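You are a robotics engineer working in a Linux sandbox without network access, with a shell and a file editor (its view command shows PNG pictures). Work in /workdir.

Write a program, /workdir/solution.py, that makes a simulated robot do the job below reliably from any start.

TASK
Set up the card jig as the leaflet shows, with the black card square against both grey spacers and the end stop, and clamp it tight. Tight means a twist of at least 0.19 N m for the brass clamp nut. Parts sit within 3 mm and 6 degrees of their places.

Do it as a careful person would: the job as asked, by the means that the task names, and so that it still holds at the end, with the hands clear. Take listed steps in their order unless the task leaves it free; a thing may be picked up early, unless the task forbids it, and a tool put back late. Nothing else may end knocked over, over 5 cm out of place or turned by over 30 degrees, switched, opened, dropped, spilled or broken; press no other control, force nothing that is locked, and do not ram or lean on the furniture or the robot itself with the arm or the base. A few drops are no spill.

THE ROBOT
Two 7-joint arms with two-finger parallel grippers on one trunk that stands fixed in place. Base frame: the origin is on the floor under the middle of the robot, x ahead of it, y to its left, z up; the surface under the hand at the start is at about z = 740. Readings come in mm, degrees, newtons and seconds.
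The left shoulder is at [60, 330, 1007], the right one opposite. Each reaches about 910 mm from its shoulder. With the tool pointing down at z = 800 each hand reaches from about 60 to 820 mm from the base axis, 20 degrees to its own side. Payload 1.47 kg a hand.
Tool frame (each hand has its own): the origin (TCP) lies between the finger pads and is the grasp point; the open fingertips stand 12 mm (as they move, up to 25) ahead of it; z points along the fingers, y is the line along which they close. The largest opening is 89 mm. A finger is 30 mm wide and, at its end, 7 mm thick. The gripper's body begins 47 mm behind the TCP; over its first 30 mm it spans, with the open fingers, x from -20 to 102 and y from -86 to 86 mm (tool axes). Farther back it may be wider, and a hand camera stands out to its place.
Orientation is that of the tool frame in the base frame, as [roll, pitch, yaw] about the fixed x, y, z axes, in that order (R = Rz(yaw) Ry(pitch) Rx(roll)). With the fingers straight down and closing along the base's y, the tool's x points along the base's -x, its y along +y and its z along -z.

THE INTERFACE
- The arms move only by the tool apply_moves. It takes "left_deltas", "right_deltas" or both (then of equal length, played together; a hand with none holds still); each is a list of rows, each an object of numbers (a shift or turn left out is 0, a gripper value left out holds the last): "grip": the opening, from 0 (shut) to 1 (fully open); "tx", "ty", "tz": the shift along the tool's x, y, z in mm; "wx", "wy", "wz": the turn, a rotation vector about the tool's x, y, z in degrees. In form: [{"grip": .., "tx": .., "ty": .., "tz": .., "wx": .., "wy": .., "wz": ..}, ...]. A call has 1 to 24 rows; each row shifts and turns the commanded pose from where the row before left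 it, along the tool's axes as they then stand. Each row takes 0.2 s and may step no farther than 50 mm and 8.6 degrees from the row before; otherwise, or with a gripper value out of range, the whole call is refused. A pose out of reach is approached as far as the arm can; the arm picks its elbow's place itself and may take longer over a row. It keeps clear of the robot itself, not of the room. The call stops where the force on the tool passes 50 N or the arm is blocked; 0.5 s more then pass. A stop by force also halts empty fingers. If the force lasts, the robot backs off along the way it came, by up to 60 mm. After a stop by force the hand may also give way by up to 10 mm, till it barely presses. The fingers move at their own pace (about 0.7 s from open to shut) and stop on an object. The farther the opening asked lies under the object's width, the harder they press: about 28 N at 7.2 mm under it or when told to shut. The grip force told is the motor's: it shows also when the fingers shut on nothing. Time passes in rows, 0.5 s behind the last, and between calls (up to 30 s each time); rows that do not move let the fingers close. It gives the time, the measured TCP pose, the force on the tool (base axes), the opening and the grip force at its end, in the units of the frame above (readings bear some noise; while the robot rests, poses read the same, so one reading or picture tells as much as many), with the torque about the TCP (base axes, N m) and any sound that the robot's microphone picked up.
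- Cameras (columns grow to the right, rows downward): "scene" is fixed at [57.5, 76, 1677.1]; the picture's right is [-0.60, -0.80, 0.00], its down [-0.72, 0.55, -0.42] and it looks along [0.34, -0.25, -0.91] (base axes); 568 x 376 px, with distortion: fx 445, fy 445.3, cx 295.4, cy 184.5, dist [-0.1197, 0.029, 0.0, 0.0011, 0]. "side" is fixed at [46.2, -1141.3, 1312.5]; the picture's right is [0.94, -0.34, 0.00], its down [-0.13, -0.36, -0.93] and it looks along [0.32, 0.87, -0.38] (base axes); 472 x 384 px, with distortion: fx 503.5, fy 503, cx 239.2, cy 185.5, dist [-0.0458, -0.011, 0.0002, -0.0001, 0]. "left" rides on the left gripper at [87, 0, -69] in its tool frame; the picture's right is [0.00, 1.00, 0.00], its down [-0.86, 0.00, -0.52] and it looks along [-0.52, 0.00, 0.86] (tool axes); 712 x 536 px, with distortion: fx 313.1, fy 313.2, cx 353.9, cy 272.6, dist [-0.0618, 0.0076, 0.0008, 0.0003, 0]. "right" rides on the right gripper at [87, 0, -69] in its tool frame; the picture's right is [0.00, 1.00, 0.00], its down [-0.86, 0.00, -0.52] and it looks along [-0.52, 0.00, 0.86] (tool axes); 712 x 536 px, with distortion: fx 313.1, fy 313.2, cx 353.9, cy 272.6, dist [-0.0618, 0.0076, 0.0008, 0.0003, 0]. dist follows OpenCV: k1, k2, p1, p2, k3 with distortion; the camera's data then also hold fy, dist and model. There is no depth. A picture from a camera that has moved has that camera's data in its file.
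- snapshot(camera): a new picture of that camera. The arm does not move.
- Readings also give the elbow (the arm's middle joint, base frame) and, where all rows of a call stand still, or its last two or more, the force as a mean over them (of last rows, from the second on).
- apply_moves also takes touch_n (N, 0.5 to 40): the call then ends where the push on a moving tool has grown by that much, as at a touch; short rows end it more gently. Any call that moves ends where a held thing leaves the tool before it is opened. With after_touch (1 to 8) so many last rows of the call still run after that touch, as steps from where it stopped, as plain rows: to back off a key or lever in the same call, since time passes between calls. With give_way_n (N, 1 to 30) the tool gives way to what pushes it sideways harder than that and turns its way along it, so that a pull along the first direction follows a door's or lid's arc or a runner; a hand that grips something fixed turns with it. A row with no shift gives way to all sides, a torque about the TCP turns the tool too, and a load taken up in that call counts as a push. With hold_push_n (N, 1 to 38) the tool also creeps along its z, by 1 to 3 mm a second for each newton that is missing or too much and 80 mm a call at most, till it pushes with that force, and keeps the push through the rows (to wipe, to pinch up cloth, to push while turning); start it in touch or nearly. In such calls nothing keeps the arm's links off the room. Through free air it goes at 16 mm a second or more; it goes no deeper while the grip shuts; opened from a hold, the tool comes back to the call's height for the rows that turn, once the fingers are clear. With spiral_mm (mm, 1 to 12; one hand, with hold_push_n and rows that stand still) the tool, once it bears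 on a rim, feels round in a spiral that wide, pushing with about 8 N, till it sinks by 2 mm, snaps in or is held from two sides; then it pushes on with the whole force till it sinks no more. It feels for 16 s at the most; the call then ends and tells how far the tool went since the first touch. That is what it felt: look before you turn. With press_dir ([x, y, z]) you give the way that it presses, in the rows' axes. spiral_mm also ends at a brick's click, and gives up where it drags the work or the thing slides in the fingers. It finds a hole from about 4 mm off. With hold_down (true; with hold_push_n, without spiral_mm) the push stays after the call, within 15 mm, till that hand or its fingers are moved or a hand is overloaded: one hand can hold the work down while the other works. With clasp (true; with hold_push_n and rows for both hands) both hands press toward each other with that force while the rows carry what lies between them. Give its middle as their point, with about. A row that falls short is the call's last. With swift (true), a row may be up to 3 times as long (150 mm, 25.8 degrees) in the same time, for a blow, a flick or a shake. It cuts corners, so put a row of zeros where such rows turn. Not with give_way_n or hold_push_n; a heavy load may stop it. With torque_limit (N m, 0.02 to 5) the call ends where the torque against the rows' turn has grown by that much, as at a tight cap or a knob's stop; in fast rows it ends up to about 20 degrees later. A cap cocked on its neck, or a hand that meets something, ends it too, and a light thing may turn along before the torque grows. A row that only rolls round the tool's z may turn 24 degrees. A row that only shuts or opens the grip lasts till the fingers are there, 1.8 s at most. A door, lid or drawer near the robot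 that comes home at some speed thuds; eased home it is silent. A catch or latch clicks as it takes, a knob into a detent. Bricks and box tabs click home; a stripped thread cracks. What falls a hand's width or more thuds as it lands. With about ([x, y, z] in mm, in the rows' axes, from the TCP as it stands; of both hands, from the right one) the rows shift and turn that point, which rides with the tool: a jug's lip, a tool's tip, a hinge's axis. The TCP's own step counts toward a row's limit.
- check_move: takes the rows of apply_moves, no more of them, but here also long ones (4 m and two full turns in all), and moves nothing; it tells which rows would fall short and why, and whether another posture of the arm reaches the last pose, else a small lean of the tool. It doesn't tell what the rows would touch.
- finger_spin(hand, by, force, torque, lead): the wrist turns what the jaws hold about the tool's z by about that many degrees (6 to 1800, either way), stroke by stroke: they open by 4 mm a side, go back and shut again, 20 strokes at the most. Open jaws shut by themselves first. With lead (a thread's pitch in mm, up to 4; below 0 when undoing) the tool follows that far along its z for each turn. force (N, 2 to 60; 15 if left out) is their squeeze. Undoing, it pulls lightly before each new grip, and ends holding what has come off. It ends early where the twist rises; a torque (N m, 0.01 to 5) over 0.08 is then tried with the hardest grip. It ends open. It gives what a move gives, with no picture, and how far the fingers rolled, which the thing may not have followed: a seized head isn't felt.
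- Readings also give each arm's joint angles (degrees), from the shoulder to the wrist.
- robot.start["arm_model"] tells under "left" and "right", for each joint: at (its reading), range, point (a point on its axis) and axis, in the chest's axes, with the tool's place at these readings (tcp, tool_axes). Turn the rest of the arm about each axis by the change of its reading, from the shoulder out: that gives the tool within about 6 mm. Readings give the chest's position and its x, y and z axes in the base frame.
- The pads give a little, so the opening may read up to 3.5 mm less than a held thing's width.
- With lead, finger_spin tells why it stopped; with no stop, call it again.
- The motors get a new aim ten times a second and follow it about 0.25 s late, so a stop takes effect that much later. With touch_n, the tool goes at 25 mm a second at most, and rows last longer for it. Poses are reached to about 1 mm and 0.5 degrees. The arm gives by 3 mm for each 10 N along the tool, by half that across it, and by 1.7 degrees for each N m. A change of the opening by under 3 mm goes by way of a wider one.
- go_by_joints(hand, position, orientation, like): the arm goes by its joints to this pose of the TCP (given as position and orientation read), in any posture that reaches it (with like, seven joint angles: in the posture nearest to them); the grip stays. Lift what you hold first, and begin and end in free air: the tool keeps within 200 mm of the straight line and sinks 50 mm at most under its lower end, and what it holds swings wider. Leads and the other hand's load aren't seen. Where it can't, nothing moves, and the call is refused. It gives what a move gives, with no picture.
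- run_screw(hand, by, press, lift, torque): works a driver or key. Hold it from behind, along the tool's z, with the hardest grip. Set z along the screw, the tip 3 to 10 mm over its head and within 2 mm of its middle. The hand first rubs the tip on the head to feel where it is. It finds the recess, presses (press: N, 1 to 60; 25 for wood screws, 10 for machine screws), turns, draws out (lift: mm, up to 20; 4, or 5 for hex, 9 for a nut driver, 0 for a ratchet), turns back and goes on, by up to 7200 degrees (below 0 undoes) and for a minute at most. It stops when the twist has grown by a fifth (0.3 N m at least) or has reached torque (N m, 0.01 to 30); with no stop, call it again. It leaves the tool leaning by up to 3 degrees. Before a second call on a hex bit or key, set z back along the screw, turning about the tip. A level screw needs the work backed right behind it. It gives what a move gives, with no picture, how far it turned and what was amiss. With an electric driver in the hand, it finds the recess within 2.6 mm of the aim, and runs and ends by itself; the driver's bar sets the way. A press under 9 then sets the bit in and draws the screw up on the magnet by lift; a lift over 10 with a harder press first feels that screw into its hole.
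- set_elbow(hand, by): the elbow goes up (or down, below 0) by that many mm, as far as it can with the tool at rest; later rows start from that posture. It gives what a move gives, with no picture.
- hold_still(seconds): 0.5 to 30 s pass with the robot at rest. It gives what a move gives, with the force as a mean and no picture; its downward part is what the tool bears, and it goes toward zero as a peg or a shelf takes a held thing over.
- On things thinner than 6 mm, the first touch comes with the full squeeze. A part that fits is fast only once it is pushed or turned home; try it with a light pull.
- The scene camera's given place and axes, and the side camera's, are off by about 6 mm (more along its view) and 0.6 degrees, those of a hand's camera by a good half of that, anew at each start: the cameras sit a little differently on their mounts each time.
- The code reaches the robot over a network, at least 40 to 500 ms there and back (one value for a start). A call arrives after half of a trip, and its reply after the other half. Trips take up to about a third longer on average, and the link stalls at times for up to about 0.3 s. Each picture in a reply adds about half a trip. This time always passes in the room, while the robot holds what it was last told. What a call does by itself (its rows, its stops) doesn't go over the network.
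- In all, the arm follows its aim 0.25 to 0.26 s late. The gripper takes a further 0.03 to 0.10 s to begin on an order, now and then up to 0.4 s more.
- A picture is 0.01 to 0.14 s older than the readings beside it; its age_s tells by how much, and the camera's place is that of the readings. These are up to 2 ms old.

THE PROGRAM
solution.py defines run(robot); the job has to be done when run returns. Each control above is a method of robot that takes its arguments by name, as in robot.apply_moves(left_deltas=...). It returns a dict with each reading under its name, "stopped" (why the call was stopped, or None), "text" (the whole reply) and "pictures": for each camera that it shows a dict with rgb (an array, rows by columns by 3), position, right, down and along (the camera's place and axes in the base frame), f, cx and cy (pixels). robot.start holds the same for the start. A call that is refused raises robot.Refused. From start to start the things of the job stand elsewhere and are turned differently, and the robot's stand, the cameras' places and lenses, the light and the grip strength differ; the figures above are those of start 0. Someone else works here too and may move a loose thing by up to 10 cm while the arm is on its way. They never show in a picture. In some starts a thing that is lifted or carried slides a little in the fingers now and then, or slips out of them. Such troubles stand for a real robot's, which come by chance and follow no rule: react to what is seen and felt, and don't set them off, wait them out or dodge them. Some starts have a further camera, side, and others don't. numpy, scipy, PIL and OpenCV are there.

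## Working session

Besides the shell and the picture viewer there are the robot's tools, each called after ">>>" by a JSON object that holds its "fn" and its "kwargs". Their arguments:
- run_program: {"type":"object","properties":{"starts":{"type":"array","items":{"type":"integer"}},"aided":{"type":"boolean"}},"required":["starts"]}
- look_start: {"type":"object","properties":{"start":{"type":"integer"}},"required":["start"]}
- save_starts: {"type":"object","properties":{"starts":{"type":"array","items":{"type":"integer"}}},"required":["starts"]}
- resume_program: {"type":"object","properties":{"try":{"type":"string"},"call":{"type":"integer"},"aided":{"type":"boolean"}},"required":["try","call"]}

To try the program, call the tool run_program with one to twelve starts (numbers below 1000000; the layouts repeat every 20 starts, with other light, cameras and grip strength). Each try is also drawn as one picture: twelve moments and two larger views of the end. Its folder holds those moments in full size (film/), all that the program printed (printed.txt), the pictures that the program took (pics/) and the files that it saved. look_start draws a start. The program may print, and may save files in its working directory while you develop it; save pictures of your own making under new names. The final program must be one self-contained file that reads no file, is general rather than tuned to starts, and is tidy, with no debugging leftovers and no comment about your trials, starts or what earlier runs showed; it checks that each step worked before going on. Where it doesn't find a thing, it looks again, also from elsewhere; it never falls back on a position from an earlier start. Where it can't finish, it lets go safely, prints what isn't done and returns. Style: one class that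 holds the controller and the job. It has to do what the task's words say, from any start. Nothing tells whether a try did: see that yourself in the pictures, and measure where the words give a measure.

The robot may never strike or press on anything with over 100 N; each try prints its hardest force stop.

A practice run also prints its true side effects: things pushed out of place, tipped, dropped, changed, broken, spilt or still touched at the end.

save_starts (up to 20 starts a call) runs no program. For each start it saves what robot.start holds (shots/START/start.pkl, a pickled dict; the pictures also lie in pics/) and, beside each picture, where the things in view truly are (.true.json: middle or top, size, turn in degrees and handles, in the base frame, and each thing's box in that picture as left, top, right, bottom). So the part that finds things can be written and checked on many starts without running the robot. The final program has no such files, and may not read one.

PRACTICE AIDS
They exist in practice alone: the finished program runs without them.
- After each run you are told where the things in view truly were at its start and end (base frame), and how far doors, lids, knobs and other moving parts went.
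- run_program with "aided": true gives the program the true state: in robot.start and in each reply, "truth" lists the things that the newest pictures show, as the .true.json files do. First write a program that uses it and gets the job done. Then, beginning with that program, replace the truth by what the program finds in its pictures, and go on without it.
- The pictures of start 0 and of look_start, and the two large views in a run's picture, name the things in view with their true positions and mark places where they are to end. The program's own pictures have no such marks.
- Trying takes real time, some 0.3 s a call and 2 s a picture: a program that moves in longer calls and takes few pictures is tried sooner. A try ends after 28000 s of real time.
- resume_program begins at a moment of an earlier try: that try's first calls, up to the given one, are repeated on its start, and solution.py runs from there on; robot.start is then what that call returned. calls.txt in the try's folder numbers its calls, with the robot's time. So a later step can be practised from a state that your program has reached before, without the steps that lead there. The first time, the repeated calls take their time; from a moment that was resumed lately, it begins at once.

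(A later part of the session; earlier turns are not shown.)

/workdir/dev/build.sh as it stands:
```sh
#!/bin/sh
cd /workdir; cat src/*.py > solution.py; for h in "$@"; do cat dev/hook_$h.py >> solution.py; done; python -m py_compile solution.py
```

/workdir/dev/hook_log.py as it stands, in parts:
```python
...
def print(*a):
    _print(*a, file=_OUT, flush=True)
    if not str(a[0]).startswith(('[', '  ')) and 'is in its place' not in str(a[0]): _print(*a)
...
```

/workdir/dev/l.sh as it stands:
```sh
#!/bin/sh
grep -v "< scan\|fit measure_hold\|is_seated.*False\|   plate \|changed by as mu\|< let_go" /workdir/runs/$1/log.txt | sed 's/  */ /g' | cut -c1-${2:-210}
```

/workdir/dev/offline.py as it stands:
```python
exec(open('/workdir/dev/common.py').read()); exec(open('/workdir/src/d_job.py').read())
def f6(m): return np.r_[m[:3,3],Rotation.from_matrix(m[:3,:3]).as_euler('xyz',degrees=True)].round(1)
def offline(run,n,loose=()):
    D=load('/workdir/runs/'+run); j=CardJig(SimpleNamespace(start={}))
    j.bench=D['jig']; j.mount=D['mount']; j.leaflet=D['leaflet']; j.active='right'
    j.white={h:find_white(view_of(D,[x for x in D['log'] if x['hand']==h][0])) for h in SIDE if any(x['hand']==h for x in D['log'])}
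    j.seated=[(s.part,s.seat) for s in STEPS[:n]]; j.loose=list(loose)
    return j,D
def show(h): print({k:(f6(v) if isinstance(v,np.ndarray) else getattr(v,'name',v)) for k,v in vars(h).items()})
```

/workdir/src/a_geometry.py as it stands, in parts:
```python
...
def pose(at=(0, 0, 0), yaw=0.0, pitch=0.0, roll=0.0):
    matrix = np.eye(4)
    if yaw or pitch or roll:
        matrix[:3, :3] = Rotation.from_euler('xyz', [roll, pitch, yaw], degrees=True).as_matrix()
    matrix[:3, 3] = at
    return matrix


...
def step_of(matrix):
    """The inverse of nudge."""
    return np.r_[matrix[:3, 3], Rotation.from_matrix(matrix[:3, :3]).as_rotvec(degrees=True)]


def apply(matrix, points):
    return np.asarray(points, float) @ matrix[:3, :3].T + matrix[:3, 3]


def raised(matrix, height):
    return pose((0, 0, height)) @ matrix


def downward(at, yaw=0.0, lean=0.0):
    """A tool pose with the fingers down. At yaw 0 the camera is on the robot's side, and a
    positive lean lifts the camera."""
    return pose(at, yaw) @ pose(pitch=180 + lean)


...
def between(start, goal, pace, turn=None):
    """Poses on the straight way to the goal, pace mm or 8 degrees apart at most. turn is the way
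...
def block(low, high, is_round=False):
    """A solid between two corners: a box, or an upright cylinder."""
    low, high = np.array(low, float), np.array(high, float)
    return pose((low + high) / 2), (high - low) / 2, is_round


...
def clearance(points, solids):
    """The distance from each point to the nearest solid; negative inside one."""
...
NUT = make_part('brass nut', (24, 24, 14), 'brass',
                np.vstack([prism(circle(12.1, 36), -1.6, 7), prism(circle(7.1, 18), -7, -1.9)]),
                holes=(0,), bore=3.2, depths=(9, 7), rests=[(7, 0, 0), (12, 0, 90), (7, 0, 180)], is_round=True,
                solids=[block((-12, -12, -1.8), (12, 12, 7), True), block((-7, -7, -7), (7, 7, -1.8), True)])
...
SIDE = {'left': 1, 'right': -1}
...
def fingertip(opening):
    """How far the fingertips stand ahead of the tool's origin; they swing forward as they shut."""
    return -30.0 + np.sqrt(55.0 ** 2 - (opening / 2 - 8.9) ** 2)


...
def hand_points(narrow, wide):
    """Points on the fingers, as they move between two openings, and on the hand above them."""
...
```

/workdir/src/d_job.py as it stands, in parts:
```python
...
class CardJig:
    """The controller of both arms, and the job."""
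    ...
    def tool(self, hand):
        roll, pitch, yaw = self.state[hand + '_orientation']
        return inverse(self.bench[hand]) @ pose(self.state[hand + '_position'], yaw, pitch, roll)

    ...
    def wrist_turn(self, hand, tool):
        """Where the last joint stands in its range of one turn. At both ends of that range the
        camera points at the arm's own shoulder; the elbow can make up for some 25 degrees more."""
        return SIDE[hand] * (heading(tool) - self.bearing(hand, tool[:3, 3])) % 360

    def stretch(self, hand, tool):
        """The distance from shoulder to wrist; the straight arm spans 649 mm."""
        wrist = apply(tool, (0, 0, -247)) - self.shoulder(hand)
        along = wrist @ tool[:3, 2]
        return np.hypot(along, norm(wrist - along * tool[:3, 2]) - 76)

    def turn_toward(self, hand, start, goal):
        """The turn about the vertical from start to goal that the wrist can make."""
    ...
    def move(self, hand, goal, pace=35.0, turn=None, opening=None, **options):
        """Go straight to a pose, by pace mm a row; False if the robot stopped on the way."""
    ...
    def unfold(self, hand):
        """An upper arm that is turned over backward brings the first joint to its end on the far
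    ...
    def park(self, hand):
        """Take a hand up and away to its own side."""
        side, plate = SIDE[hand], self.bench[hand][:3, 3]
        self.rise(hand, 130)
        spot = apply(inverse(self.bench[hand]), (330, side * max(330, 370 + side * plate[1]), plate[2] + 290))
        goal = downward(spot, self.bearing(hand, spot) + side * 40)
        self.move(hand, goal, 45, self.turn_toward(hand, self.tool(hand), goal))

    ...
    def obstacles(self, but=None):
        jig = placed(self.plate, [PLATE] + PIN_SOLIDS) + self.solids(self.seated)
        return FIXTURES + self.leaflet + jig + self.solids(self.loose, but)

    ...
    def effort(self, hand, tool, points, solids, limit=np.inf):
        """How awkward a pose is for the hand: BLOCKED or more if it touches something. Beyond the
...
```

>>> {"fn": "run_program", "kwargs": {"starts": [97,98,99,90,80,81,82,83,84,85], "aided": true}}

```text
start 97: the program ran to its end; ended at 721 s after 251 calls; force stops 0; side effects: none; picture: runs/020_start97/film.png
truly, at the start (base frame, mm): riser block middle [309.0, -53.0, 754.0], turned -88.0 degrees; end stop middle [302.0, -329.0, 758.0], turned 32.0 degrees; grey spacer middle [514.0, 183.0, 748.0], turned -51.0 degrees; grey spacer middle [496.0, 57.0, 748.0], turned -81.0 degrees; metal card middle [413.0, -55.0, 760.0], turned -90.0 degrees; toe clamp middle [483.0, -352.0, 749.0], turned -158.0 degrees; brass clamp nut middle [407.0, -345.0, 755.0], turned 75.0 degrees; cup stem middle [405.0, 95.0, 770.0], turned -90.0 degrees; hose fitting middle [405.0, 35.0, 765.0], turned -90.0 degrees; jig plate middle [372.0, -201.0, 771.0], turned -90.0 degrees; card jig board middle [365.0, -205.0, 751.0], turned -90.0 degrees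; card jig leaflet middle [643.0, -202.0, 864.0], turned -87.0 degrees; flange disc middle [315.0, 50.0, 752.0], turned -80.0 degrees; guide bush middle [297.0, 135.0, 758.0], turned -90.0 degrees; flange stand middle [387.0, 238.0, 787.0], turned -90.0 degrees; metal card middle [619.0, 91.0, 742.0], turned -90.0 degrees
truly, at the end (base frame, mm): riser block middle [370.0, -194.0, 766.0], turned -90.0 degrees; end stop middle [423.0, -194.0, 770.0], turned -90.0 degrees; grey spacer middle [342.0, -151.0, 768.0], turned -70.0 degrees; grey spacer middle [398.0, -151.0, 768.0], turned -8.0 degrees; metal card middle [371.0, -192.0, 772.0], turned -90.0 degrees; toe clamp middle [371.0, -247.0, 770.0], turned -90.0 degrees; brass clamp nut middle [407.0, -345.0, 755.0], turned 75.0 degrees; steel flange nut middle [297.0, 315.0, 755.0], turned -90.0 degrees; suction arm middle [362.0, 403.0, 761.0], turned 0.0 degrees; flange stand middle [387.0, 238.0, 787.0], turned -90.0 degrees; steel flange nut middle [297.0, 255.0, 755.0], turned -90.0 degrees; suction cup middle [297.0, 195.0, 759.0], turned -90.0 degrees; suction head board middle [365.0, 225.0, 755.0], turned -90.0 degrees; guide bush middle [297.0, 135.0, 758.0], turned -90.0 degrees; cup stem middle [405.0, 95.0, 770.0], turned -90.0 degrees; suction head leaflet middle [357.0, 636.0, 851.0], turned -90.0 degrees
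The grey spacer slipped out of the fingers.
Not finished: the fingers cannot get at the brass nut. Still to do: brass nut, clamping.
SUMMARY seated 6 plate [0. 0. 0. 0. 0. 0.]

start 98: the program ran to its end; ended at 743 s after 241 calls; force stops 0; side effects: none; picture: runs/020_start98/film.png
truly, at the start (base frame, mm): riser block middle [451.0, 5.0, 754.0], turned 79.0 degrees; end stop middle [510.0, -295.0, 758.0], turned -95.0 degrees; grey spacer middle [649.0, 223.0, 748.0], turned 115.0 degrees; grey spacer middle [653.0, 19.0, 748.0], turned 159.0 degrees; metal card middle [563.0, -5.0, 760.0], turned -90.0 degrees; toe clamp middle [639.0, -167.0, 745.0], turned -97.0 degrees; brass clamp nut middle [600.0, -319.0, 755.0], turned 99.0 degrees; flange disc middle [465.0, 100.0, 752.0], turned -80.0 degrees; cup stem middle [555.0, 145.0, 770.0], turned -90.0 degrees; guide bush middle [447.0, 185.0, 758.0], turned -90.0 degrees; hose fitting middle [555.0, 85.0, 765.0], turned -90.0 degrees; suction cup middle [447.0, 245.0, 759.0], turned -90.0 degrees; jig plate middle [522.0, -151.0, 771.0], turned -90.0 degrees; card jig board middle [515.0, -155.0, 751.0], turned -90.0 degrees; suction head board middle [515.0, 275.0, 755.0], turned -90.0 degrees; steel flange nut middle [447.0, 305.0, 755.0], turned -90.0 degrees
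truly, at the end (base frame, mm): riser block middle [520.0, -144.0, 766.0], turned 90.0 degrees; end stop middle [573.0, -144.0, 770.0], turned -90.0 degrees; grey spacer middle [492.0, -101.0, 768.0], turned 29.0 degrees; grey spacer middle [548.0, -101.0, 768.0], turned -120.0 degrees; metal card middle [520.0, -142.0, 772.0], turned -90.0 degrees; toe clamp middle [520.0, -197.0, 770.0], turned -90.0 degrees; brass clamp nut middle [520.0, -194.0, 788.0], turned 134.0 degrees; steel flange nut middle [447.0, 305.0, 755.0], turned -90.0 degrees; steel flange nut middle [447.0, 365.0, 755.0], turned -90.0 degrees; suction cup middle [447.0, 245.0, 759.0], turned -90.0 degrees; guide bush middle [447.0, 185.0, 758.0], turned -90.0 degrees; flange stand middle [537.0, 288.0, 787.0], turned -90.0 degrees; suction arm middle [512.0, 453.0, 761.0], turned 0.0 degrees; suction head board middle [515.0, 275.0, 755.0], turned -90.0 degrees; flange disc middle [465.0, 100.0, 752.0], turned -80.0 degrees; cup stem middle [555.0, 145.0, 770.0], turned -90.0 degrees
The card is square and clamped tight.
SUMMARY seated 7 plate [0. 0. 0. 0. 0. 0.]

start 99: the program ran to its end; ended at 812 s after 279 calls; force stops 0; side effects: none; picture: runs/020_start99/film.png
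truly, at the start (base frame, mm): riser block middle [447.0, 12.0, 754.0], turned 90.0 degrees; end stop middle [527.0, -319.0, 758.0], turned 99.0 degrees; grey spacer middle [649.0, 235.0, 748.0], turned 105.0 degrees; grey spacer middle [653.0, 63.0, 748.0], turned 14.0 degrees; metal card middle [563.0, -5.0, 760.0], turned -90.0 degrees; toe clamp middle [627.0, -299.0, 749.0], turned -164.0 degrees; brass clamp nut middle [425.0, -101.0, 755.0], turned 30.0 degrees; guide bush middle [447.0, 185.0, 758.0], turned -90.0 degrees; suction cup middle [447.0, 245.0, 759.0], turned -90.0 degrees; steel flange nut middle [447.0, 305.0, 755.0], turned -90.0 degrees; cup stem middle [555.0, 145.0, 770.0], turned -90.0 degrees; flange disc middle [465.0, 100.0, 752.0], turned -80.0 degrees; flange stand middle [537.0, 288.0, 787.0], turned -90.0 degrees; suction head board middle [515.0, 275.0, 755.0], turned -90.0 degrees; steel flange nut middle [447.0, 365.0, 755.0], turned -90.0 degrees; hose fitting middle [555.0, 85.0, 765.0], turned -90.0 degrees
truly, at the end (base frame, mm): riser block middle [520.0, -144.0, 766.0], turned 90.0 degrees; end stop middle [573.0, -144.0, 770.0], turned 90.0 degrees; grey spacer middle [492.0, -101.0, 768.0], turned 19.0 degrees; grey spacer middle [548.0, -102.0, 768.0], turned 92.0 degrees; metal card middle [520.0, -143.0, 772.0], turned -90.0 degrees; toe clamp middle [519.0, -198.0, 770.0], turned -90.0 degrees; brass clamp nut middle [520.0, -194.0, 788.0], turned 52.0 degrees; steel flange nut middle [447.0, 305.0, 755.0], turned -90.0 degrees; steel flange nut middle [447.0, 365.0, 755.0], turned -90.0 degrees; suction cup middle [447.0, 245.0, 759.0], turned -90.0 degrees; guide bush middle [447.0, 185.0, 758.0], turned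 -90.0 degrees; flange stand middle [537.0, 288.0, 787.0], turned -90.0 degrees; suction arm middle [512.0, 453.0, 761.0], turned 0.0 degrees; suction head board middle [515.0, 275.0, 755.0], turned -90.0 degrees; flange disc middle [465.0, 100.0, 752.0], turned -80.0 degrees; cup stem middle [555.0, 145.0, 770.0], turned -90.0 degrees
The card is square and clamped tight.
SUMMARY seated 7 plate [0. 0. 0. 0. 0. 0.]

start 90: the program ran to its end; ended at 848 s after 268 calls; force stops 0; side effects: none; picture: runs/020_start90/film.png
truly, at the start (base frame, mm): riser block middle [409.0, 97.0, 754.0], turned -88.0 degrees; end stop middle [446.0, -209.0, 758.0], turned 68.0 degrees; grey spacer middle [607.0, 318.0, 748.0], turned -147.0 degrees; grey spacer middle [615.0, 201.0, 748.0], turned -89.0 degrees; metal card middle [513.0, 95.0, 760.0], turned -90.0 degrees; toe clamp middle [539.0, -206.0, 759.0], turned -18.0 degrees; brass clamp nut middle [378.0, 18.0, 755.0], turned -176.0 degrees; cup stem middle [505.0, 245.0, 770.0], turned -90.0 degrees; jig plate middle [472.0, -51.0, 771.0], turned -90.0 degrees; guide bush middle [397.0, 285.0, 758.0], turned -90.0 degrees; suction cup middle [397.0, 345.0, 759.0], turned -90.0 degrees; hose fitting middle [505.0, 185.0, 765.0], turned -90.0 degrees; card jig board middle [465.0, -55.0, 751.0], turned -90.0 degrees; flange stand middle [487.0, 388.0, 787.0], turned -90.0 degrees; suction head board middle [465.0, 375.0, 755.0], turned -90.0 degrees; flange disc middle [415.0, 200.0, 752.0], turned -80.0 degrees
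truly, at the end (base frame, mm): riser block middle [470.0, -43.0, 766.0], turned -90.0 degrees; end stop middle [523.0, -44.0, 770.0], turned 90.0 degrees; grey spacer middle [443.0, -1.0, 768.0], turned 155.0 degrees; grey spacer middle [499.0, -1.0, 768.0], turned -30.0 degrees; metal card middle [471.0, -42.0, 772.0], turned -90.0 degrees; toe clamp middle [470.0, -96.0, 770.0], turned -90.0 degrees; brass clamp nut middle [470.0, -93.0, 788.0], turned -151.0 degrees; suction cup middle [397.0, 345.0, 759.0], turned -90.0 degrees; guide bush middle [397.0, 285.0, 758.0], turned -90.0 degrees; steel flange nut middle [397.0, 405.0, 755.0], turned -90.0 degrees; steel flange nut middle [397.0, 465.0, 755.0], turned -90.0 degrees; flange stand middle [487.0, 388.0, 787.0], turned -90.0 degrees; flange disc middle [415.0, 200.0, 752.0], turned -80.0 degrees; suction head board middle [465.0, 375.0, 755.0], turned -90.0 degrees; cup stem middle [505.0, 245.0, 770.0], turned -90.0 degrees; hose fitting middle [505.0, 185.0, 765.0], turned -90.0 degrees
truly, parts that move: amber laser shield slides from 0 (shut) to 165 (open) mm: 165 at the start, 165 to 165 on the way, 165 at the end
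The card is square and clamped tight.
SUMMARY seated 7 plate [0. 0. 0. 0. 0. 0.]

start 80: the program ran to its end; ended at 1244 s after 456 calls; force stops 0; side effects: none; picture: runs/020_start80/film.png
truly, at the start (base frame, mm): riser block middle [359.0, -3.0, 754.0], turned -88.0 degrees; end stop middle [437.0, -280.0, 758.0], turned 176.0 degrees; grey spacer middle [549.0, 136.0, 748.0], turned 4.0 degrees; grey spacer middle [559.0, 82.0, 748.0], turned 3.0 degrees; metal card middle [463.0, -5.0, 760.0], turned -90.0 degrees; toe clamp middle [553.0, -277.0, 745.0], turned -69.0 degrees; brass clamp nut middle [322.0, -262.0, 755.0], turned 23.0 degrees; cup stem middle [455.0, 145.0, 770.0], turned -90.0 degrees; hose fitting middle [455.0, 85.0, 765.0], turned -90.0 degrees; flange disc middle [365.0, 100.0, 752.0], turned -80.0 degrees; guide bush middle [347.0, 185.0, 758.0], turned -90.0 degrees; suction cup middle [347.0, 245.0, 759.0], turned -90.0 degrees; jig plate middle [422.0, -151.0, 771.0], turned -90.0 degrees; flange stand middle [437.0, 288.0, 787.0], turned -90.0 degrees; card jig board middle [415.0, -155.0, 751.0], turned -90.0 degrees; suction head board middle [415.0, 275.0, 755.0], turned -90.0 degrees
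truly, at the end (base frame, mm): riser block middle [421.0, -143.0, 766.0], turned -90.0 degrees; end stop middle [473.0, -143.0, 770.0], turned 90.0 degrees; grey spacer middle [392.0, -101.0, 768.0], turned -73.0 degrees; grey spacer middle [449.0, -102.0, 768.0], turned 105.0 degrees; metal card middle [421.0, -142.0, 772.0], turned 89.0 degrees; toe clamp middle [420.0, -196.0, 770.0], turned -90.0 degrees; brass clamp nut middle [378.0, -12.0, 759.0], turned -147.0 degrees; steel flange nut middle [347.0, 305.0, 755.0], turned -90.0 degrees; steel flange nut middle [347.0, 365.0, 755.0], turned -90.0 degrees; suction cup middle [347.0, 245.0, 759.0], turned -90.0 degrees; flange stand middle [437.0, 288.0, 787.0], turned -90.0 degrees; suction arm middle [412.0, 453.0, 761.0], turned 0.0 degrees; suction head board middle [415.0, 275.0, 755.0], turned -90.0 degrees; guide bush middle [347.0, 185.0, 758.0], turned -90.0 degrees; cup stem middle [455.0, 145.0, 770.0], turned -90.0 degrees; flange disc middle [365.0, 100.0, 752.0], turned -80.0 degrees
The black card slipped out of the fingers.
The brass nut slipped out of the fingers.
Not finished: the brass nut was not found. Still to do: brass nut, clamping.
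SUMMARY seated 6 plate [0. 0. 0. 0. 0. 0.]

start 81: the program ran to its end; ended at 745 s after 255 calls; force stops 0; side effects: none; picture: runs/020_start81/film.png
truly, at the start (base frame, mm): riser block middle [459.0, 47.0, 754.0], turned -88.0 degrees; end stop middle [501.0, -269.0, 758.0], turned -89.0 degrees; grey spacer middle [670.0, 232.0, 748.0], turned 58.0 degrees; grey spacer middle [666.0, 128.0, 748.0], turned -30.0 degrees; metal card middle [563.0, 45.0, 760.0], turned -90.0 degrees; toe clamp middle [570.0, -251.0, 759.0], turned -90.0 degrees; brass clamp nut middle [427.0, -106.0, 755.0], turned -163.0 degrees; jig plate middle [522.0, -101.0, 771.0], turned -90.0 degrees; card jig board middle [515.0, -105.0, 751.0], turned -90.0 degrees; guide bush middle [447.0, 235.0, 758.0], turned -90.0 degrees; suction cup middle [447.0, 295.0, 759.0], turned -90.0 degrees; flange disc middle [465.0, 150.0, 752.0], turned -80.0 degrees; cup stem middle [555.0, 195.0, 770.0], turned -90.0 degrees; steel flange nut middle [447.0, 355.0, 755.0], turned -90.0 degrees; hose fitting middle [555.0, 135.0, 765.0], turned -90.0 degrees; flange stand middle [537.0, 338.0, 787.0], turned -90.0 degrees
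truly, at the end (base frame, mm): riser block middle [520.0, -94.0, 766.0], turned -90.0 degrees; end stop middle [573.0, -93.0, 770.0], turned -91.0 degrees; grey spacer middle [492.0, -51.0, 768.0], turned -35.0 degrees; grey spacer middle [548.0, -51.0, 768.0], turned 48.0 degrees; metal card middle [520.0, -92.0, 772.0], turned -91.0 degrees; toe clamp middle [520.0, -146.0, 770.0], turned -90.0 degrees; brass clamp nut middle [520.0, -143.0, 788.0], turned -135.0 degrees; suction cup middle [447.0, 295.0, 759.0], turned -90.0 degrees; steel flange nut middle [447.0, 355.0, 755.0], turned -90.0 degrees; guide bush middle [447.0, 235.0, 758.0], turned -90.0 degrees; steel flange nut middle [447.0, 415.0, 755.0], turned -90.0 degrees; flange stand middle [537.0, 338.0, 787.0], turned -90.0 degrees; suction head board middle [515.0, 325.0, 755.0], turned -90.0 degrees; flange disc middle [465.0, 150.0, 752.0], turned -80.0 degrees; suction arm middle [512.0, 503.0, 761.0], turned 0.0 degrees; cup stem middle [555.0, 195.0, 770.0], turned -90.0 degrees
The card is square and clamped tight.
SUMMARY seated 7 plate [0. 0. 0. 0. 0. 0.]

start 82: the program ran to its end; ended at 905 s after 300 calls; force stops 0; side effects: none; picture: runs/020_start82/film.png
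truly, at the start (base frame, mm): riser block middle [480.0, 91.0, 752.0], turned 18.0 degrees; end stop middle [376.0, -200.0, 758.0], turned 107.0 degrees; grey spacer middle [499.0, 278.0, 748.0], turned 1.0 degrees; grey spacer middle [510.0, 188.0, 748.0], turned -137.0 degrees; metal card middle [414.0, 94.0, 762.0], turned -91.0 degrees; toe clamp middle [489.0, -186.0, 745.0], turned -83.0 degrees; brass clamp nut middle [281.0, -212.0, 755.0], turned -155.0 degrees; cup stem middle [405.0, 245.0, 770.0], turned -90.0 degrees; hose fitting middle [405.0, 185.0, 765.0], turned -90.0 degrees; guide bush middle [297.0, 285.0, 758.0], turned -90.0 degrees; flange disc middle [315.0, 200.0, 752.0], turned -80.0 degrees; card jig leaflet middle [630.0, -59.0, 864.0], turned -91.0 degrees; jig plate middle [372.0, -51.0, 771.0], turned -90.0 degrees; suction cup middle [297.0, 345.0, 759.0], turned -90.0 degrees; flange stand middle [387.0, 388.0, 787.0], turned -90.0 degrees; card jig board middle [365.0, -55.0, 751.0], turned -90.0 degrees
truly, at the end (base frame, mm): riser block middle [370.0, -43.0, 766.0], turned 90.0 degrees; end stop middle [422.0, -43.0, 770.0], turned 90.0 degrees; grey spacer middle [342.0, -1.0, 768.0], turned -78.0 degrees; grey spacer middle [398.0, -1.0, 768.0], turned -68.0 degrees; metal card middle [370.0, -42.0, 772.0], turned -90.0 degrees; toe clamp middle [370.0, -96.0, 770.0], turned -90.0 degrees; brass clamp nut middle [370.0, -93.0, 788.0], turned -131.0 degrees; suction cup middle [297.0, 345.0, 759.0], turned -90.0 degrees; guide bush middle [297.0, 285.0, 758.0], turned -90.0 degrees; cup stem middle [405.0, 245.0, 770.0], turned -90.0 degrees; flange stand middle [387.0, 388.0, 787.0], turned -90.0 degrees; steel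 flange nut middle [297.0, 405.0, 755.0], turned -90.0 degrees; suction head board middle [365.0, 375.0, 755.0], turned -90.0 degrees; steel flange nut middle [297.0, 465.0, 755.0], turned -90.0 degrees; flange disc middle [315.0, 200.0, 752.0], turned -80.0 degrees; hose fitting middle [405.0, 185.0, 765.0], turned -90.0 degrees
The card is square and clamped tight.
SUMMARY seated 7 plate [0. 0. 0. 0. 0. 0.]

start 83: the program ran to its end; ended at 802 s after 271 calls; force stops 0; side effects: none; picture: runs/020_start83/film.png
truly, at the start (base frame, mm): riser block middle [309.0, 97.0, 754.0], turned -88.0 degrees; end stop middle [309.0, -193.0, 758.0], turned 165.0 degrees; grey spacer middle [503.0, 243.0, 748.0], turned -10.0 degrees; grey spacer middle [500.0, 195.0, 748.0], turned -1.0 degrees; metal card middle [413.0, 95.0, 760.0], turned -90.0 degrees; toe clamp middle [399.0, -181.0, 759.0], turned 148.0 degrees; brass clamp nut middle [485.0, -202.0, 747.0], turned 127.0 degrees; cup stem middle [405.0, 245.0, 770.0], turned -90.0 degrees; flange stand middle [387.0, 388.0, 787.0], turned -90.0 degrees; metal card middle [619.0, 241.0, 742.0], turned -90.0 degrees; metal card middle [619.0, 241.0, 741.0], turned -91.0 degrees; metal card middle [618.0, 240.0, 740.0], turned -90.0 degrees; jig plate middle [372.0, -51.0, 771.0], turned -90.0 degrees; card jig leaflet middle [635.0, -55.0, 864.0], turned -90.0 degrees; suction head board middle [365.0, 375.0, 755.0], turned -90.0 degrees; card jig board middle [365.0, -55.0, 751.0], turned -90.0 degrees
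truly, at the end (base frame, mm): riser block middle [370.0, -43.0, 766.0], turned -90.0 degrees; end stop middle [422.0, -43.0, 770.0], turned 90.0 degrees; grey spacer middle [342.0, -1.0, 768.0], turned -92.0 degrees; grey spacer middle [398.0, -1.0, 768.0], turned 121.0 degrees; metal card middle [370.0, -42.0, 772.0], turned -90.0 degrees; toe clamp middle [370.0, -97.0, 770.0], turned -90.0 degrees; brass clamp nut middle [370.0, -93.0, 788.0], turned 148.0 degrees; suction cup middle [297.0, 345.0, 759.0], turned -90.0 degrees; guide bush middle [297.0, 285.0, 758.0], turned -90.0 degrees; cup stem middle [405.0, 245.0, 770.0], turned -90.0 degrees; flange stand middle [387.0, 388.0, 787.0], turned -90.0 degrees; steel flange nut middle [297.0, 405.0, 755.0], turned -90.0 degrees; suction head board middle [365.0, 375.0, 755.0], turned -90.0 degrees; steel flange nut middle [297.0, 465.0, 755.0], turned -90.0 degrees; flange disc middle [315.0, 200.0, 752.0], turned -80.0 degrees; hose fitting middle [405.0, 185.0, 765.0], turned -90.0 degrees
The card is square and clamped tight.
SUMMARY seated 7 plate [0. 0. 0. 0. 0. 0.]

start 84: the program ran to its end; ended at 1293 s after 539 calls; force stops 0; side effects: none; picture: runs/020_start84/film.png
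truly, at the start (base frame, mm): riser block middle [339.0, -8.0, 754.0], turned -170.0 degrees; end stop middle [336.0, -269.0, 758.0], turned 150.0 degrees; grey spacer middle [512.0, 137.0, 748.0], turned 18.0 degrees; grey spacer middle [515.0, 62.0, 748.0], turned 13.0 degrees; metal card middle [413.0, -5.0, 760.0], turned -90.0 degrees; toe clamp middle [508.0, -257.0, 745.0], turned -104.0 degrees; brass clamp nut middle [283.0, -284.0, 755.0], turned -14.0 degrees; jig plate middle [372.0, -151.0, 771.0], turned -90.0 degrees; card jig board middle [365.0, -155.0, 751.0], turned -90.0 degrees; cup stem middle [405.0, 145.0, 770.0], turned -90.0 degrees; hose fitting middle [405.0, 85.0, 765.0], turned -90.0 degrees; card jig leaflet middle [648.0, -161.0, 864.0], turned -89.0 degrees; flange disc middle [315.0, 100.0, 752.0], turned -80.0 degrees; guide bush middle [297.0, 185.0, 758.0], turned -90.0 degrees; suction cup middle [297.0, 245.0, 759.0], turned -90.0 degrees; flange stand middle [387.0, 288.0, 787.0], turned -90.0 degrees
truly, at the end (base frame, mm): riser block middle [370.0, -143.0, 766.0], turned -90.0 degrees; end stop middle [423.0, -144.0, 770.0], turned -90.0 degrees; grey spacer middle [342.0, -101.0, 768.0], turned -47.0 degrees; grey spacer middle [398.0, -101.0, 768.0], turned 94.0 degrees; metal card middle [371.0, -142.0, 772.0], turned -90.0 degrees; toe clamp middle [369.0, -197.0, 770.0], turned -90.0 degrees; brass clamp nut middle [354.0, -259.0, 755.0], turned 9.0 degrees; flange stand middle [387.0, 288.0, 787.0], turned -90.0 degrees; steel flange nut middle [297.0, 305.0, 755.0], turned -90.0 degrees; steel flange nut middle [297.0, 365.0, 755.0], turned -90.0 degrees; suction cup middle [297.0, 245.0, 759.0], turned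 -90.0 degrees; suction head board middle [365.0, 275.0, 755.0], turned -90.0 degrees; suction arm middle [362.0, 453.0, 761.0], turned 0.0 degrees; guide bush middle [297.0, 185.0, 758.0], turned -90.0 degrees; cup stem middle [405.0, 145.0, 770.0], turned -90.0 degrees; flange disc middle [315.0, 100.0, 752.0], turned -80.0 degrees
truly, parts that move: amber laser shield slides from 0 (shut) to 165 (open) mm: 165 at the start, 165 to 165 on the way, 165 at the end
The riser block slipped out of the fingers.
The brass nut slipped out of the fingers.
Not finished: the brass nut could not be put in its place. Still to do: brass nut, clamping.
SUMMARY seated 6 plate [0. 0. 0. 0. 0. 0.]

start 85: the program ran to its end; ended at 816 s after 283 calls; force stops 0; side effects: none; picture: runs/020_start85/film.png
truly, at the start (base frame, mm): riser block middle [377.0, 141.0, 754.0], turned 49.0 degrees; end stop middle [421.0, -159.0, 758.0], turned 139.0 degrees; grey spacer middle [570.0, 294.0, 748.0], turned 20.0 degrees; grey spacer middle [568.0, 230.0, 748.0], turned 10.0 degrees; metal card middle [463.0, 145.0, 760.0], turned -90.0 degrees; toe clamp middle [553.0, -118.0, 745.0], turned 125.0 degrees; brass clamp nut middle [316.0, -79.0, 755.0], turned 112.0 degrees; cup stem middle [455.0, 295.0, 770.0], turned -90.0 degrees; flange stand middle [437.0, 438.0, 787.0], turned -90.0 degrees; hose fitting middle [455.0, 235.0, 765.0], turned -90.0 degrees; suction head board middle [415.0, 425.0, 755.0], turned -90.0 degrees; guide bush middle [347.0, 335.0, 758.0], turned -90.0 degrees; suction cup middle [347.0, 395.0, 759.0], turned -90.0 degrees; flange disc middle [365.0, 250.0, 752.0], turned -80.0 degrees; steel flange nut middle [347.0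, 455.0, 755.0], turned -90.0 degrees; steel flange nut middle [347.0, 515.0, 755.0], turned -90.0 degrees
truly, at the end (base frame, mm): riser block middle [419.0, 7.0, 766.0], turned 90.0 degrees; end stop middle [473.0, 7.0, 770.0], turned -90.0 degrees; grey spacer middle [391.0, 49.0, 768.0], turned -76.0 degrees; grey spacer middle [448.0, 49.0, 768.0], turned 91.0 degrees; metal card middle [420.0, 8.0, 772.0], turned -90.0 degrees; toe clamp middle [420.0, -46.0, 770.0], turned -91.0 degrees; brass clamp nut middle [420.0, -43.0, 788.0], turned 136.0 degrees; suction cup middle [347.0, 395.0, 759.0], turned -90.0 degrees; guide bush middle [347.0, 335.0, 758.0], turned -90.0 degrees; steel flange nut middle [347.0, 455.0, 755.0], turned -90.0 degrees; cup stem middle [455.0, 295.0, 770.0], turned -90.0 degrees; flange stand middle [437.0, 438.0, 787.0], turned -90.0 degrees; suction head board middle [415.0, 425.0, 755.0], turned -90.0 degrees; flange disc middle [365.0, 250.0, 752.0], turned -80.0 degrees; steel flange nut middle [347.0, 515.0, 755.0], turned -90.0 degrees; hose fitting middle [455.0, 235.0, 765.0], turned -90.0 degrees
The card is square and clamped tight.
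SUMMARY seated 7 plate [0. 0. 0. 0. 0. 0.]
```

```bash
cd /workdir; dev/l.sh 020_start97 | tail -12; echo; dev/l.sh 020_start84 230 | sed -n '/toe clamp is in/,$p' | head -70
```

```text
[685 c240] fit place toe clamp [ -1.7 -46.9 11. -0.2 0.4 -90. ] 0.88 moved [0.4 0.3 0.5 0. 0.5 0. ] pic 49
[685 c240] < is_seated step toe clamp [ -1.7 -46.9 11. -0.2 0.4 -90. ] -> True
The toe clamp is in its place.
 call 243 go_by_joints right [11.8, -33.4, -41.0, 124.9, -21.6, 81.8, -119.2] -> [-5.8, 2.7, 28.7, 115.3, -1.6, 62.3, -138.8]
[708 c249] < inspect brass nut [ 34.3 -143.9 -5.6] -> ([ 34.2 -144.1 -5. -0. -0. 0.1], (view, view))
[708 c249] < plan [ 34.2 -144.1 -5. -0. -0. 0.1] seating -> None
[708 c249] > rearrange brass nut [ 34.2 -144.1 -5. -0. -0. 0.1]
[708 c249] < plan [ 34.2 -144.1 -5. -0. -0. 0.1] moving -> None
[708 c249] > push_clear brass nut [ 34.2 -144.1 -5. -0. -0. 0.1]
Not finished: the fingers cannot get at the brass nut. Still to do: brass nut, clamping.
[721 c251] end; real 1565.48 cpu 265.51 pictures 52
SUMMARY seated 6 plate [0. 0. 0. 0. 0. 0.]

The toe clamp is in its place.
[559 c233] < inspect brass nut [ -89.6 -133.5 -5.3] -> ([ -89.6 -133.5 -5. -0. -0. -0.8], (view, view))
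[559 c233] < plan [ -89.6 -133.5 -5. -0. -0. -0.8] seating -> {part=brass nut hand=left room=7 held=[ 0. 0. 22.9 180. 0. 180. ] across=24.00 cost=1.00 pinch=False target=[ -2.5 -42.5 28. 0. 0. 60. ]}
 call 236 go_by_joints left [7.7, -41.2, -5.8, 138.1, -3.6, 83.1, -136.4] -> [16.2, 2.9, 41.3, 115.8, -2.2, 61.9, -138.4]
[573 c238] fit take brass nut [ -89.2 -133.9 -4.9 0. -0. -0.4] 0.96 moved [ 0.3 -0.3 0. 0. -0. -0. ] pic 47
[579 c241] < take -> True held [ -0.5 0. 22.3 -180. -0.2 179.9] w 23.70
 call 243 apply_moves ['move', 'travel', '_travel2'] {'stopped': 'stopped in row 7 (left hand): the held thing left the tool; the comman'} F [0.2, 0.3, 0.5] w 0.3
[582 c243] !! travel failed left [ -2.8 -43. 73.3 180. 0.2 -120.1] at [ -31.1 -73.5 66. -179.8 0.3 -140.1] (42.80, 40.90, 26.80, 86.90, -21.00, 57.00, -64.80) stretch 537.85 wrist 119.21
[582 c243] < push_on_pins -> False [-30.5 -73.1 43.7 -0.2 -0.1 40. ]
[582 c243] > give_up_hold
The brass nut slipped out of the fingers.
[585 c245] < give_up_hold -> None
[604 c253] < inspect brass nut [-30.5 -73.1 7. ] -> None
[629 c262] < inspect brass nut [ -39.7 -136.3 -4.4] -> ([ -40.2 -136.3 -3.9 179.7 0.2 -0.4], (view, view))
[629 c262] > rearrange brass nut [ -40.2 -136.3 -3.9 179.7 0.2 -0.4]
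[629 c262] < plan [ -40.2 -136.3 -3.9 179.7 0.2 -0.4] righting -> {part=brass nut hand=left room=7 held=[ 0. -0. 23.4 12. 0. 90. ] across=24.00 cost=10.04 pinch=False target=[ -50. -140. 6.5 -100. 0. -150. ]}
 call 265 go_by_joints left [9.9, -41.7, -6.8, 138.1, -4.5, 83.7, -134.7] -> [17.2, 3.0, 40.4, 115.5, -2.2, 62.0, -138.3]
[648 c268] fit take brass nut [ -39.9 -136.5 -4.9 180. -0. -0.8] 0.68 moved [ 0. 0. -0. -0. 0. 0.] pic 53
[654 c272] < take -> True held [-0.7 0. 23. 12. -0. 90.1] w 23.50
[662 c277] !! travel failed left [ -60.5 -121.8 27.8 179.6 -68. -59.6] at [ -50.9 -126.8 60.4 179.6 -30.6 9.9] (57.80, 48.80, 26.70, 77.90, -56.50, 67.10, 113.90) stretch 436.16 wrist 187.24
[670 c280] < rearrange -> None
[688 c288] < inspect brass nut [ -39.9 -125.4 -5. ] -> ([ -31.3 -126.9 -4.9 180. -0. -2.5], (view, view))
[688 c288] > rearrange brass nut [ -31.3 -126.9 -4.9 180. -0. -2.5]
[688 c288] < plan [ -31.3 -126.9 -4.9 180. -0. -2.5] righting -> {part=brass nut hand=left room=7 held=[ 0. -0. 23.4 12. 0. 90. ] across=24.00 cost=12.87 pinch=False target=[ -50. -140. 6.5 -100. 0. -150. ]}
[703 c293] fit take brass nut [ -31.4 -127.1 -4.7 180. -0. -0.9] 0.68 moved [-0.1 0.2 -0. -0. 0. -0.1] pic 56
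[709 c297] < take -> True held [-1.1 0. 22.4 12.1 -0. 90.1] w 23.40
 call 299 apply_moves ['move', 'travel', '_travel2'] {'stopped': 'stopped in row 1 (left hand): the held thing left the tool; the comman'} F [0.6, -0.7, 0.7] w 0.0
[711 c299] !! travel failed left [ -60.2 -122.4 27.9 179.7 -67.9 -59.7] at [ -30.2 -120.7 61.6 179.9 12.4 89.1] (39.30, 43.90, 30.80, 88.60, -22.00, 42.70, 164.60) stretch 436.69 wrist 187.23
[714 c301] < rearrange -> None
[733 c310] < inspect brass nut [ -30.2 -126.6 -5. ] -> ([ -31.9 -125.9 -4.9 180. -0. -2.4], (view, view))
[733 c310] > rearrange brass nut [ -31.9 -125.9 -4.9 180. -0. -2.4]
[733 c310] < plan [ -31.9 -125.9 -4.9 180. -0. -2.4] righting -> {part=brass nut hand=left room=7 held=[ 0. -0. 23.4 12. 0. 90. ] across=24.00 cost=12.85 pinch=False target=[ -50. -140. 6.5 -100. 0. -150. ]}
 call 313 go_by_joints left [8.3, -41.3, -5.7, 137.8, -3.9, 83.4, -135.6] -> [16.6, 3.4, 41.0, 115.2, -2.5, 62.5, -138.1]
[753 c316] fit take brass nut [ -31.7 -125.6 -5.1 180. -0. -9.9] 0.72 moved [ 0.1 -0.3 -0. -0. 0. -0.1] pic 59
[759 c320] < take -> True held [ 0.3 0. 23.5 11.9 0. 89.9] w 23.20
[767 c325] !! travel failed left [ -60.9 -121.1 27. -179.8 -68.1 -60.2] at [ -46.4 -120.4 59.9 -179.9 -30.8 5.8] (78.50, 43.20, -5.30, 84.20, -34.40, 52.70, 101.70) stretch 435.70 wrist 187.21
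[774 c328] < rearrange -> None
 call 331 go_by_joints right [-33.9, -29.3, -1.1, 131.0, -0.5, 78.1, -139.6] -> [-8.4, 3.1, 38.7, 115.4, -2.0, 62.3, -138.5]
[793 c337] < inspect brass nut [ -33.9 -118.6 -5. ] -> ([ -26.3 -114.9 -5. 180. -0. 2. ], (view, view))
[793 c337] > rearrange brass nut [ -26.3 -114.9 -5. 180. -0. 2. ]
[793 c337] < plan [ -26.3 -114.9 -5. 180. -0. 2. ] righting -> {part=brass nut hand=left room=7 held=[ 0. -0. 23.4 12. 0. 90. ] across=24.00 cost=12.83 pinch=False target=[ -50. -140. 6.5 -100. 0. -150. ]}
[809 c343] fit take brass nut [ -26.2 -115.2 -4.8 180. -0. 1.4] 0.71 moved [ 0.1 0.3 -0. -0. 0. -0. ] pic 62
[815 c347] < take -> True held [ 0.8 0. 22.7 12. 0. 90. ] w 24.00
[823 c352] !! travel failed left [ -60.7 -121.5 26.2 -179.9 -68. -60.1] at [ -44.2 -115.8 60.6 180. -29.1 14. ] (59.00, 47.80, 23.20, 77.80, -51.40, 67.30, 114.40) stretch 436.39 wrist 187.22
[831 c355] < rearrange -> None
[852 c363] < inspect brass nut [ -31.7 -112.8 -5. ] -> ([ -23.1 -113.5 -5. 180. -0. -0.5], (view, view))
[852 c363] > rearrange brass nut [ -23.1 -113.5 -5. 180. -0. -0.5]
[852 c363] < plan [ -23.1 -113.5 -5. 180. -0. -0.5] righting -> {part=brass nut hand=left room=7 held=[ 0. -0. 23.4 12. 0. 90. ] across=24.00 cost=12.87 pinch=False target=[ -50. -140. 6.5 -100. 0. -150. ]}
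[873 c369] fit take brass nut [ -23.1 -113.3 -5. 180. -0. 0.5] 0.67 moved [ 0. -0.1 0. -0. 0. -0. ] pic 65
[878 c372] < take -> True held [-0.3 0. 23.2 12. -0. 90.1] w 23.50
[886 c377] !! travel failed left [ -60.7 -121.5 27.4 179.7 -68. -59.8] at [ -43.7 -115.3 60.6 179.5 -29.4 13.2] (56.90, 47.70, 25.90, 79.10, -54.10, 67.00, 115.10) stretch 435.98 wrist 187.24
[894 c380] < rearrange -> None
[914 c388] < inspect brass nut [ -32.7 -112.8 -5. ] -> ([ -27.1 -108.3 -5. 180. -0. 1.8], (view, view))
[914 c388] > rearrange brass nut [ -27.1 -108.3 -5. 180. -0. 1.8]
[914 c388] < plan [ -27.1 -108.3 -5. 180. -0. 1.8] righting -> {part=brass nut hand=left room=7 held=[ 0. -0. 23.4 12. 0. 90. ] across=24.00 cost=12.80 pinch=False target=[ -50. -140. 6.5 -100. 0. -150. ]}
[936 c394] fit take brass nut [ -27. -108.3 -4.9 180. -0. 0.9] 0.70 moved [ 0. 0. -0. -0. 0. -0.1] pic 68
[941 c397] < take -> True held [ 0.6 0. 22. 11.9 -0. 90.1] w 23.20
[949 c402] !! travel failed left [ -60.3 -122.1 26.1 179.8 -68.1 -59.8] at [ -44.5 -112.8 51.4 -179.9 -28.5 14.9] (58.40, 48.40, 23.50, 78.30, -51.30, 66.70, 115.50) stretch 437.13 wrist 187.23
[956 c405] < rearrange -> None
[978 c413] < inspect brass nut [ -33.9 -110. -5. ] -> ([ -22.2 -106.6 -5. 180. -0. 0.8], (view, view))
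[978 c413] > rearrange brass nut [ -22.2 -106.6 -5. 180. -0. 0.8]
[978 c413] < plan [ -22.2 -106.6 -5. 180. -0. 0.8] righting -> {part=brass nut hand=left room=7 held=[ 0. -0. 23.4 12. 0. 90. ] across=24.00 cost=12.82 pinch=False target=[ -50. -140. 6.5 -100. 0. -150. ]}
[1000 c419] fit take brass nut [ -22.6 -106.7 -4.8 180. -0. -0.8] 0.70 moved [-0.2 0.1 -0. -0. 0. 0.1] pic 71
[1007 c424] < take -> True held [ 0.5 0. 24.3 12.3 0.1 89.7] w 23.20
[1015 c429] !! travel failed left [ -61.4 -120.4 27.3 -179.1 -67.7 -60.8] at [ -42.3 -111.6 60.4 180. -29.4 11.9] (55.20, 47.30, 27.60, 80.40, -55.40, 66.90, 114.60) stretch 434.57 wrist 187.18
[1022 c432] < rearrange -> None
[1047 c440] < inspect brass nut [ -29.5 -109.5 -5. ] -> ([ -21.4 -107.9 -4.9 180. -0. -1. ], (view, view))
[1047 c440] > rearrange brass nut [ -21.4 -107.9 -4.9 180. -0. -1. ]
[1047 c440] < plan [ -21.4 -107.9 -4.9 180. -0. -1. ] righting -> {part=brass nut hand=left room=7 held=[ 0. -0. 23.4 12. 0. 90. ] across=24.00 cost=12.77 pinch=False target=[ -50. -140. 6.5 -100. 0. -150. ]}
[1070 c446] fit take brass nut [ -21.8 -107.9 -4.9 180. -0. 0.1] 0.67 moved [-0.2 -0. -0. -0. 0. -0.1] pic 74
```

```bash
cd /workdir; cat dev/pv.py dev/tr.py; python dev/tr.py 020_start84 'brass clamp nut' | tail -30; python dev/tr.py 020_start80 'brass clamp nut' | tail; python dev/tr.py 020_start97 'brass clamp nut' | tail -3
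```

```text
# pv.py RUN out.png idx... : pictures of a run, cropped round a truth name or whole
exec(open('/workdir/dev/common.py').read())
D=load('/workdir/runs/'+sys.argv[1]); ims=[];labs=[]
name=sys.argv[2]
for i in map(int,sys.argv[3:]):
    e=D['log'][i]; v=view_of(D,e)
    if name=='-': ims.append(cv2.resize(v.image,None,fx=.6,fy=.6,interpolation=cv2.INTER_AREA)); labs.append(i); continue
    ts=[t for t in e['truth'] if t['name']==name]
    if not ts: continue
    t=ts[0]; m=inverse(D['jig'][e['hand']])@pose(t['centre'])
    print(i,e['by'],t['centre'],t['yaw'],t['tilt'],t['size'],m[:3,3])
    ims.append(crop(v,m,PN[name],half=70,n=400,dots=False)); labs.append(i)
montage(ims,'/workdir/dev/o.png',3,1.0,labs)
exec(open('/workdir/dev/common.py').read())
D=load('/workdir/runs/'+sys.argv[1]); last=None
for i,e in enumerate(D['log']):
    s=[(t['centre'],t['yaw'],t['tilt']) for t in e['truth'] or [] if t['name']==sys.argv[2]]
    if s and s!=last: print(i,e['call'],e['hand'],e['by'],e['nseated'],s,'prev seen',globals().get('pi')); last=s
    if s: pi=(i,e['call'],e['by'])
0 5 right ['look_at', 'ready', 'run', 'run'] 0 [([283.0, -284.0, 755.0], -14.0, 0)] prev seen None
48 250 right ['look_at', 'inspect', 'g', 'locate'] 6 [([333.0, -287.0, 755.0], 80.0, 180)] prev seen (47, 238, ['take', 'g', 'place', 'run'])
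54 285 right ['look_at', 'inspect', 'g', 'locate'] 6 [([341.0, -277.0, 755.0], 8.0, 180)] prev seen (53, 268, ['take', 'g', 'rearrange', 'g'])
57 307 right ['look_at', 'inspect', 'g', 'locate'] 6 [([341.0, -277.0, 755.0], 14.0, 180)] prev seen (56, 293, ['take', 'g', 'rearrange', 'g'])
60 334 right ['look_at', 'inspect', 'g', 'locate'] 6 [([346.0, -266.0, 755.0], -69.0, 180)] prev seen (59, 316, ['take', 'g', 'rearrange', 'g'])
63 360 right ['look_at', 'inspect', 'g', 'locate'] 6 [([350.0, -264.0, 755.0], -152.0, 180)] prev seen (62, 343, ['take', 'g', 'rearrange', 'g'])
66 385 right ['look_at', 'inspect', 'g', 'locate'] 6 [([346.0, -259.0, 755.0], 126.0, 180)] prev seen (65, 369, ['take', 'g', 'rearrange', 'g'])
69 410 right ['look_at', 'inspect', 'g', 'locate'] 6 [([350.0, -257.0, 755.0], 56.0, 180)] prev seen (68, 394, ['take', 'g', 'rearrange', 'g'])
72 437 right ['look_at', 'inspect', 'g', 'locate'] 6 [([351.0, -258.0, 755.0], -33.0, 180)] prev seen (71, 419, ['take', 'g', 'rearrange', 'g'])
75 462 right ['look_at', 'inspect', 'g', 'locate'] 6 [([355.0, -262.0, 755.0], -104.0, 180)] prev seen (74, 446, ['take', 'g', 'rearrange', 'g'])
78 489 right ['look_at', 'inspect', 'g', 'locate'] 6 [([354.0, -262.0, 755.0], 154.0, 180)] prev seen (77, 471, ['take', 'g', 'rearrange', 'g'])
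81 517 right ['look_at', 'inspect', 'g', 'locate'] 6 [([356.0, -264.0, 755.0], 91.0, 180)] prev seen (80, 498, ['take', 'g', 'rearrange', 'g'])
0 5 right ['look_at', 'ready', 'run', 'run'] 0 [([322.0, -262.0, 755.0], 23.0, 0)] prev seen None
59 290 right ['look_at', 'inspect', 'g', 'locate'] 6 [([335.0, -274.0, 755.0], -117.0, 180)] prev seen (58, 274, ['take', 'g', 'place', 'run'])
65 325 right ['look_at', 'inspect', 'g', 'locate'] 6 [([376.0, -266.0, 755.0], 147.0, 180)] prev seen (64, 308, ['take', 'g', 'rearrange', 'g'])
68 350 right ['look_at', 'inspect', 'g', 'locate'] 6 [([393.0, -271.0, 755.0], 60.0, 180)] prev seen (67, 333, ['take', 'g', 'rearrange', 'g'])
71 374 right ['look_at', 'inspect', 'g', 'locate'] 6 [([401.0, -271.0, 755.0], -36.0, 180)] prev seen (70, 358, ['take', 'g', 'rearrange', 'g'])
74 391 right ['look_at', 'inspect', 'g', 'locate'] 6 [([367.0, -1.0, 755.0], -6.0, 180)] prev seen (73, 379, ['take', 'g', 'rearrange', 'g'])
77 405 right ['carry', 'set_down', 'rearrange', 'g'] 6 [([372.0, -10.0, 779.0], -151.0, 100)] prev seen (76, 397, ['take', 'g', 'rearrange', 'g'])
78 411 right ['look_at', 'inspect', 'g', 'locate'] 6 [([378.0, -12.0, 759.0], -147.0, 90)] prev seen (77, 405, ['carry', 'set_down', 'rearrange', 'g'])
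0 5 right ['look_at', 'ready', 'run', 'run'] 0 [([407.0, -345.0, 755.0], 75.0, 0)] prev seen None
```

```bash
cd /workdir; grep "< scan" runs/020_start97/log.txt | tail -2 | cut -c1-400; grep -n "^27[2-7]\b\|^ *27[2-7][ .:]" runs/020_start84/calls.txt | cut -c1-600; cat > dev/t41.py <<'EOF'
exec(open('/workdir/dev/offline.py').read())
m=pose((34.2,-144.1,-5))
j,D=offline('020_start97',6,[(NUT,m)])
print(j.leaflet[0][0][:3,3])
pts=hand_points(0,0); sol=j.obstacles(m)
for yaw in (0,180):
  for x in (64,50,36):
    t=downward((x,-143,-3+fingertip(0)),yaw)
    P=apply(t,pts); c=[clearance(P,[s]).min() for s in sol]
    print(yaw,x,j.effort('right',t,pts,sol),np.argmin(c),min(c),j.stretch('right',t))
EOF
python dev/t41.py
```

```text
[699 c246] < scan -> ([  34.4 -144.3   -5.4   -0.     0.     0. ]) pic 50 ((ss nut, [  34.4 -144.3   -5.4]))
[708 c249] < scan -> ([  34.6 -142.9   -2.3   12.9   -0.2  -49.6]) pic 51 ((ss nut, [  34.6 -142.9   -2.3]))
272:272 653.7 s apply_moves
273:273 655.4 s apply_moves
274:274 659.8 s apply_moves
275:275 660.5 s apply_moves
276:276 661.4 s apply_moves
277:277 662.2 s apply_moves
[338.68  -0.46  65.34]
0 64 2.8416754250096687 3 3.6999999999999886 301.3054938258915
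0 50 inf 3 3.6999999999999886 287.3537647332366
0 36 inf 3 3.6999999999999886 273.4067617867124
180 64 4.900000000000034 3 3.6999999999999886 301.30549382589163
180 50 inf 3 3.6999999999999886 287.35376473323663
180 36 inf 3 3.6999999999999886 273.40676178671254
```

```bash
cd /workdir; cat > dev/hook_reach.py <<'EOF'


def run(robot):
    import pickle
    job = CardJig(robot)
    job.bench = dict.fromkeys(SIDE, pose((0, 0, 760)))
    job.obstacles = lambda but=None: [block((-1000, -1000, -60), (1000, 1000, -20))]
    out = []
    rng = np.random.default_rng(0)
    for hand in ('right', 'left'):
        job.park('left' if hand == 'right' else 'right')
        s = SIDE[hand]
        job.bench = dict.fromkeys(SIDE, pose((420, -100, 760)))
        job.active = hand
        job.unfold(hand)
        job.move(hand, downward((0, 100 + s * 150, 100), s * 100), 35, job.turn_toward(hand, job.tool(hand), downward((0, 100 + s * 150, 100), s * 100)))
        print(hand, job.state[hand + '_joint angles'], job.state[hand + '_position'])
        job.bench = dict.fromkeys(SIDE, pose((0, 0, 760)))
        start = job.tool(hand)
        for i in range(700):
            lean = rng.choice([68, 68, 68, 45, 0, -14])
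            at = (rng.uniform(260, 660), rng.uniform(-390, 260), 0)
            goal = downward(at, rng.uniform(-180, 180), lean)
            if job.stretch(hand, goal) > 660: continue
            over = raised(goal, 50)
            way = between(start, over, 35, job.turn_toward(hand, start, over))
            way = [start] + way[::-1][::4][::-1] + [goal]
            rows = [dict(zip(('tx', 'ty', 'tz', 'wx', 'wy', 'wz'), step_of(inverse(a) @ b).tolist())) for a, b in zip(way, way[1:])]
            try: r = robot.check_move(**{hand + '_deltas': rows})
            except robot.Refused as e: print(e); continue
            r = {k: v for k, v in r.items() if k not in ('pictures', 'truth')}
            if len(out) < 5: print(r)
            out.append((hand, lean, goal, job.stretch(hand, goal), job.wrist_turn(hand, goal), len(rows), r))
    pickle.dump(out, open('reach.pkl', 'wb'))
EOF
sh dev/build.sh reach
```

```text
(no output)
```

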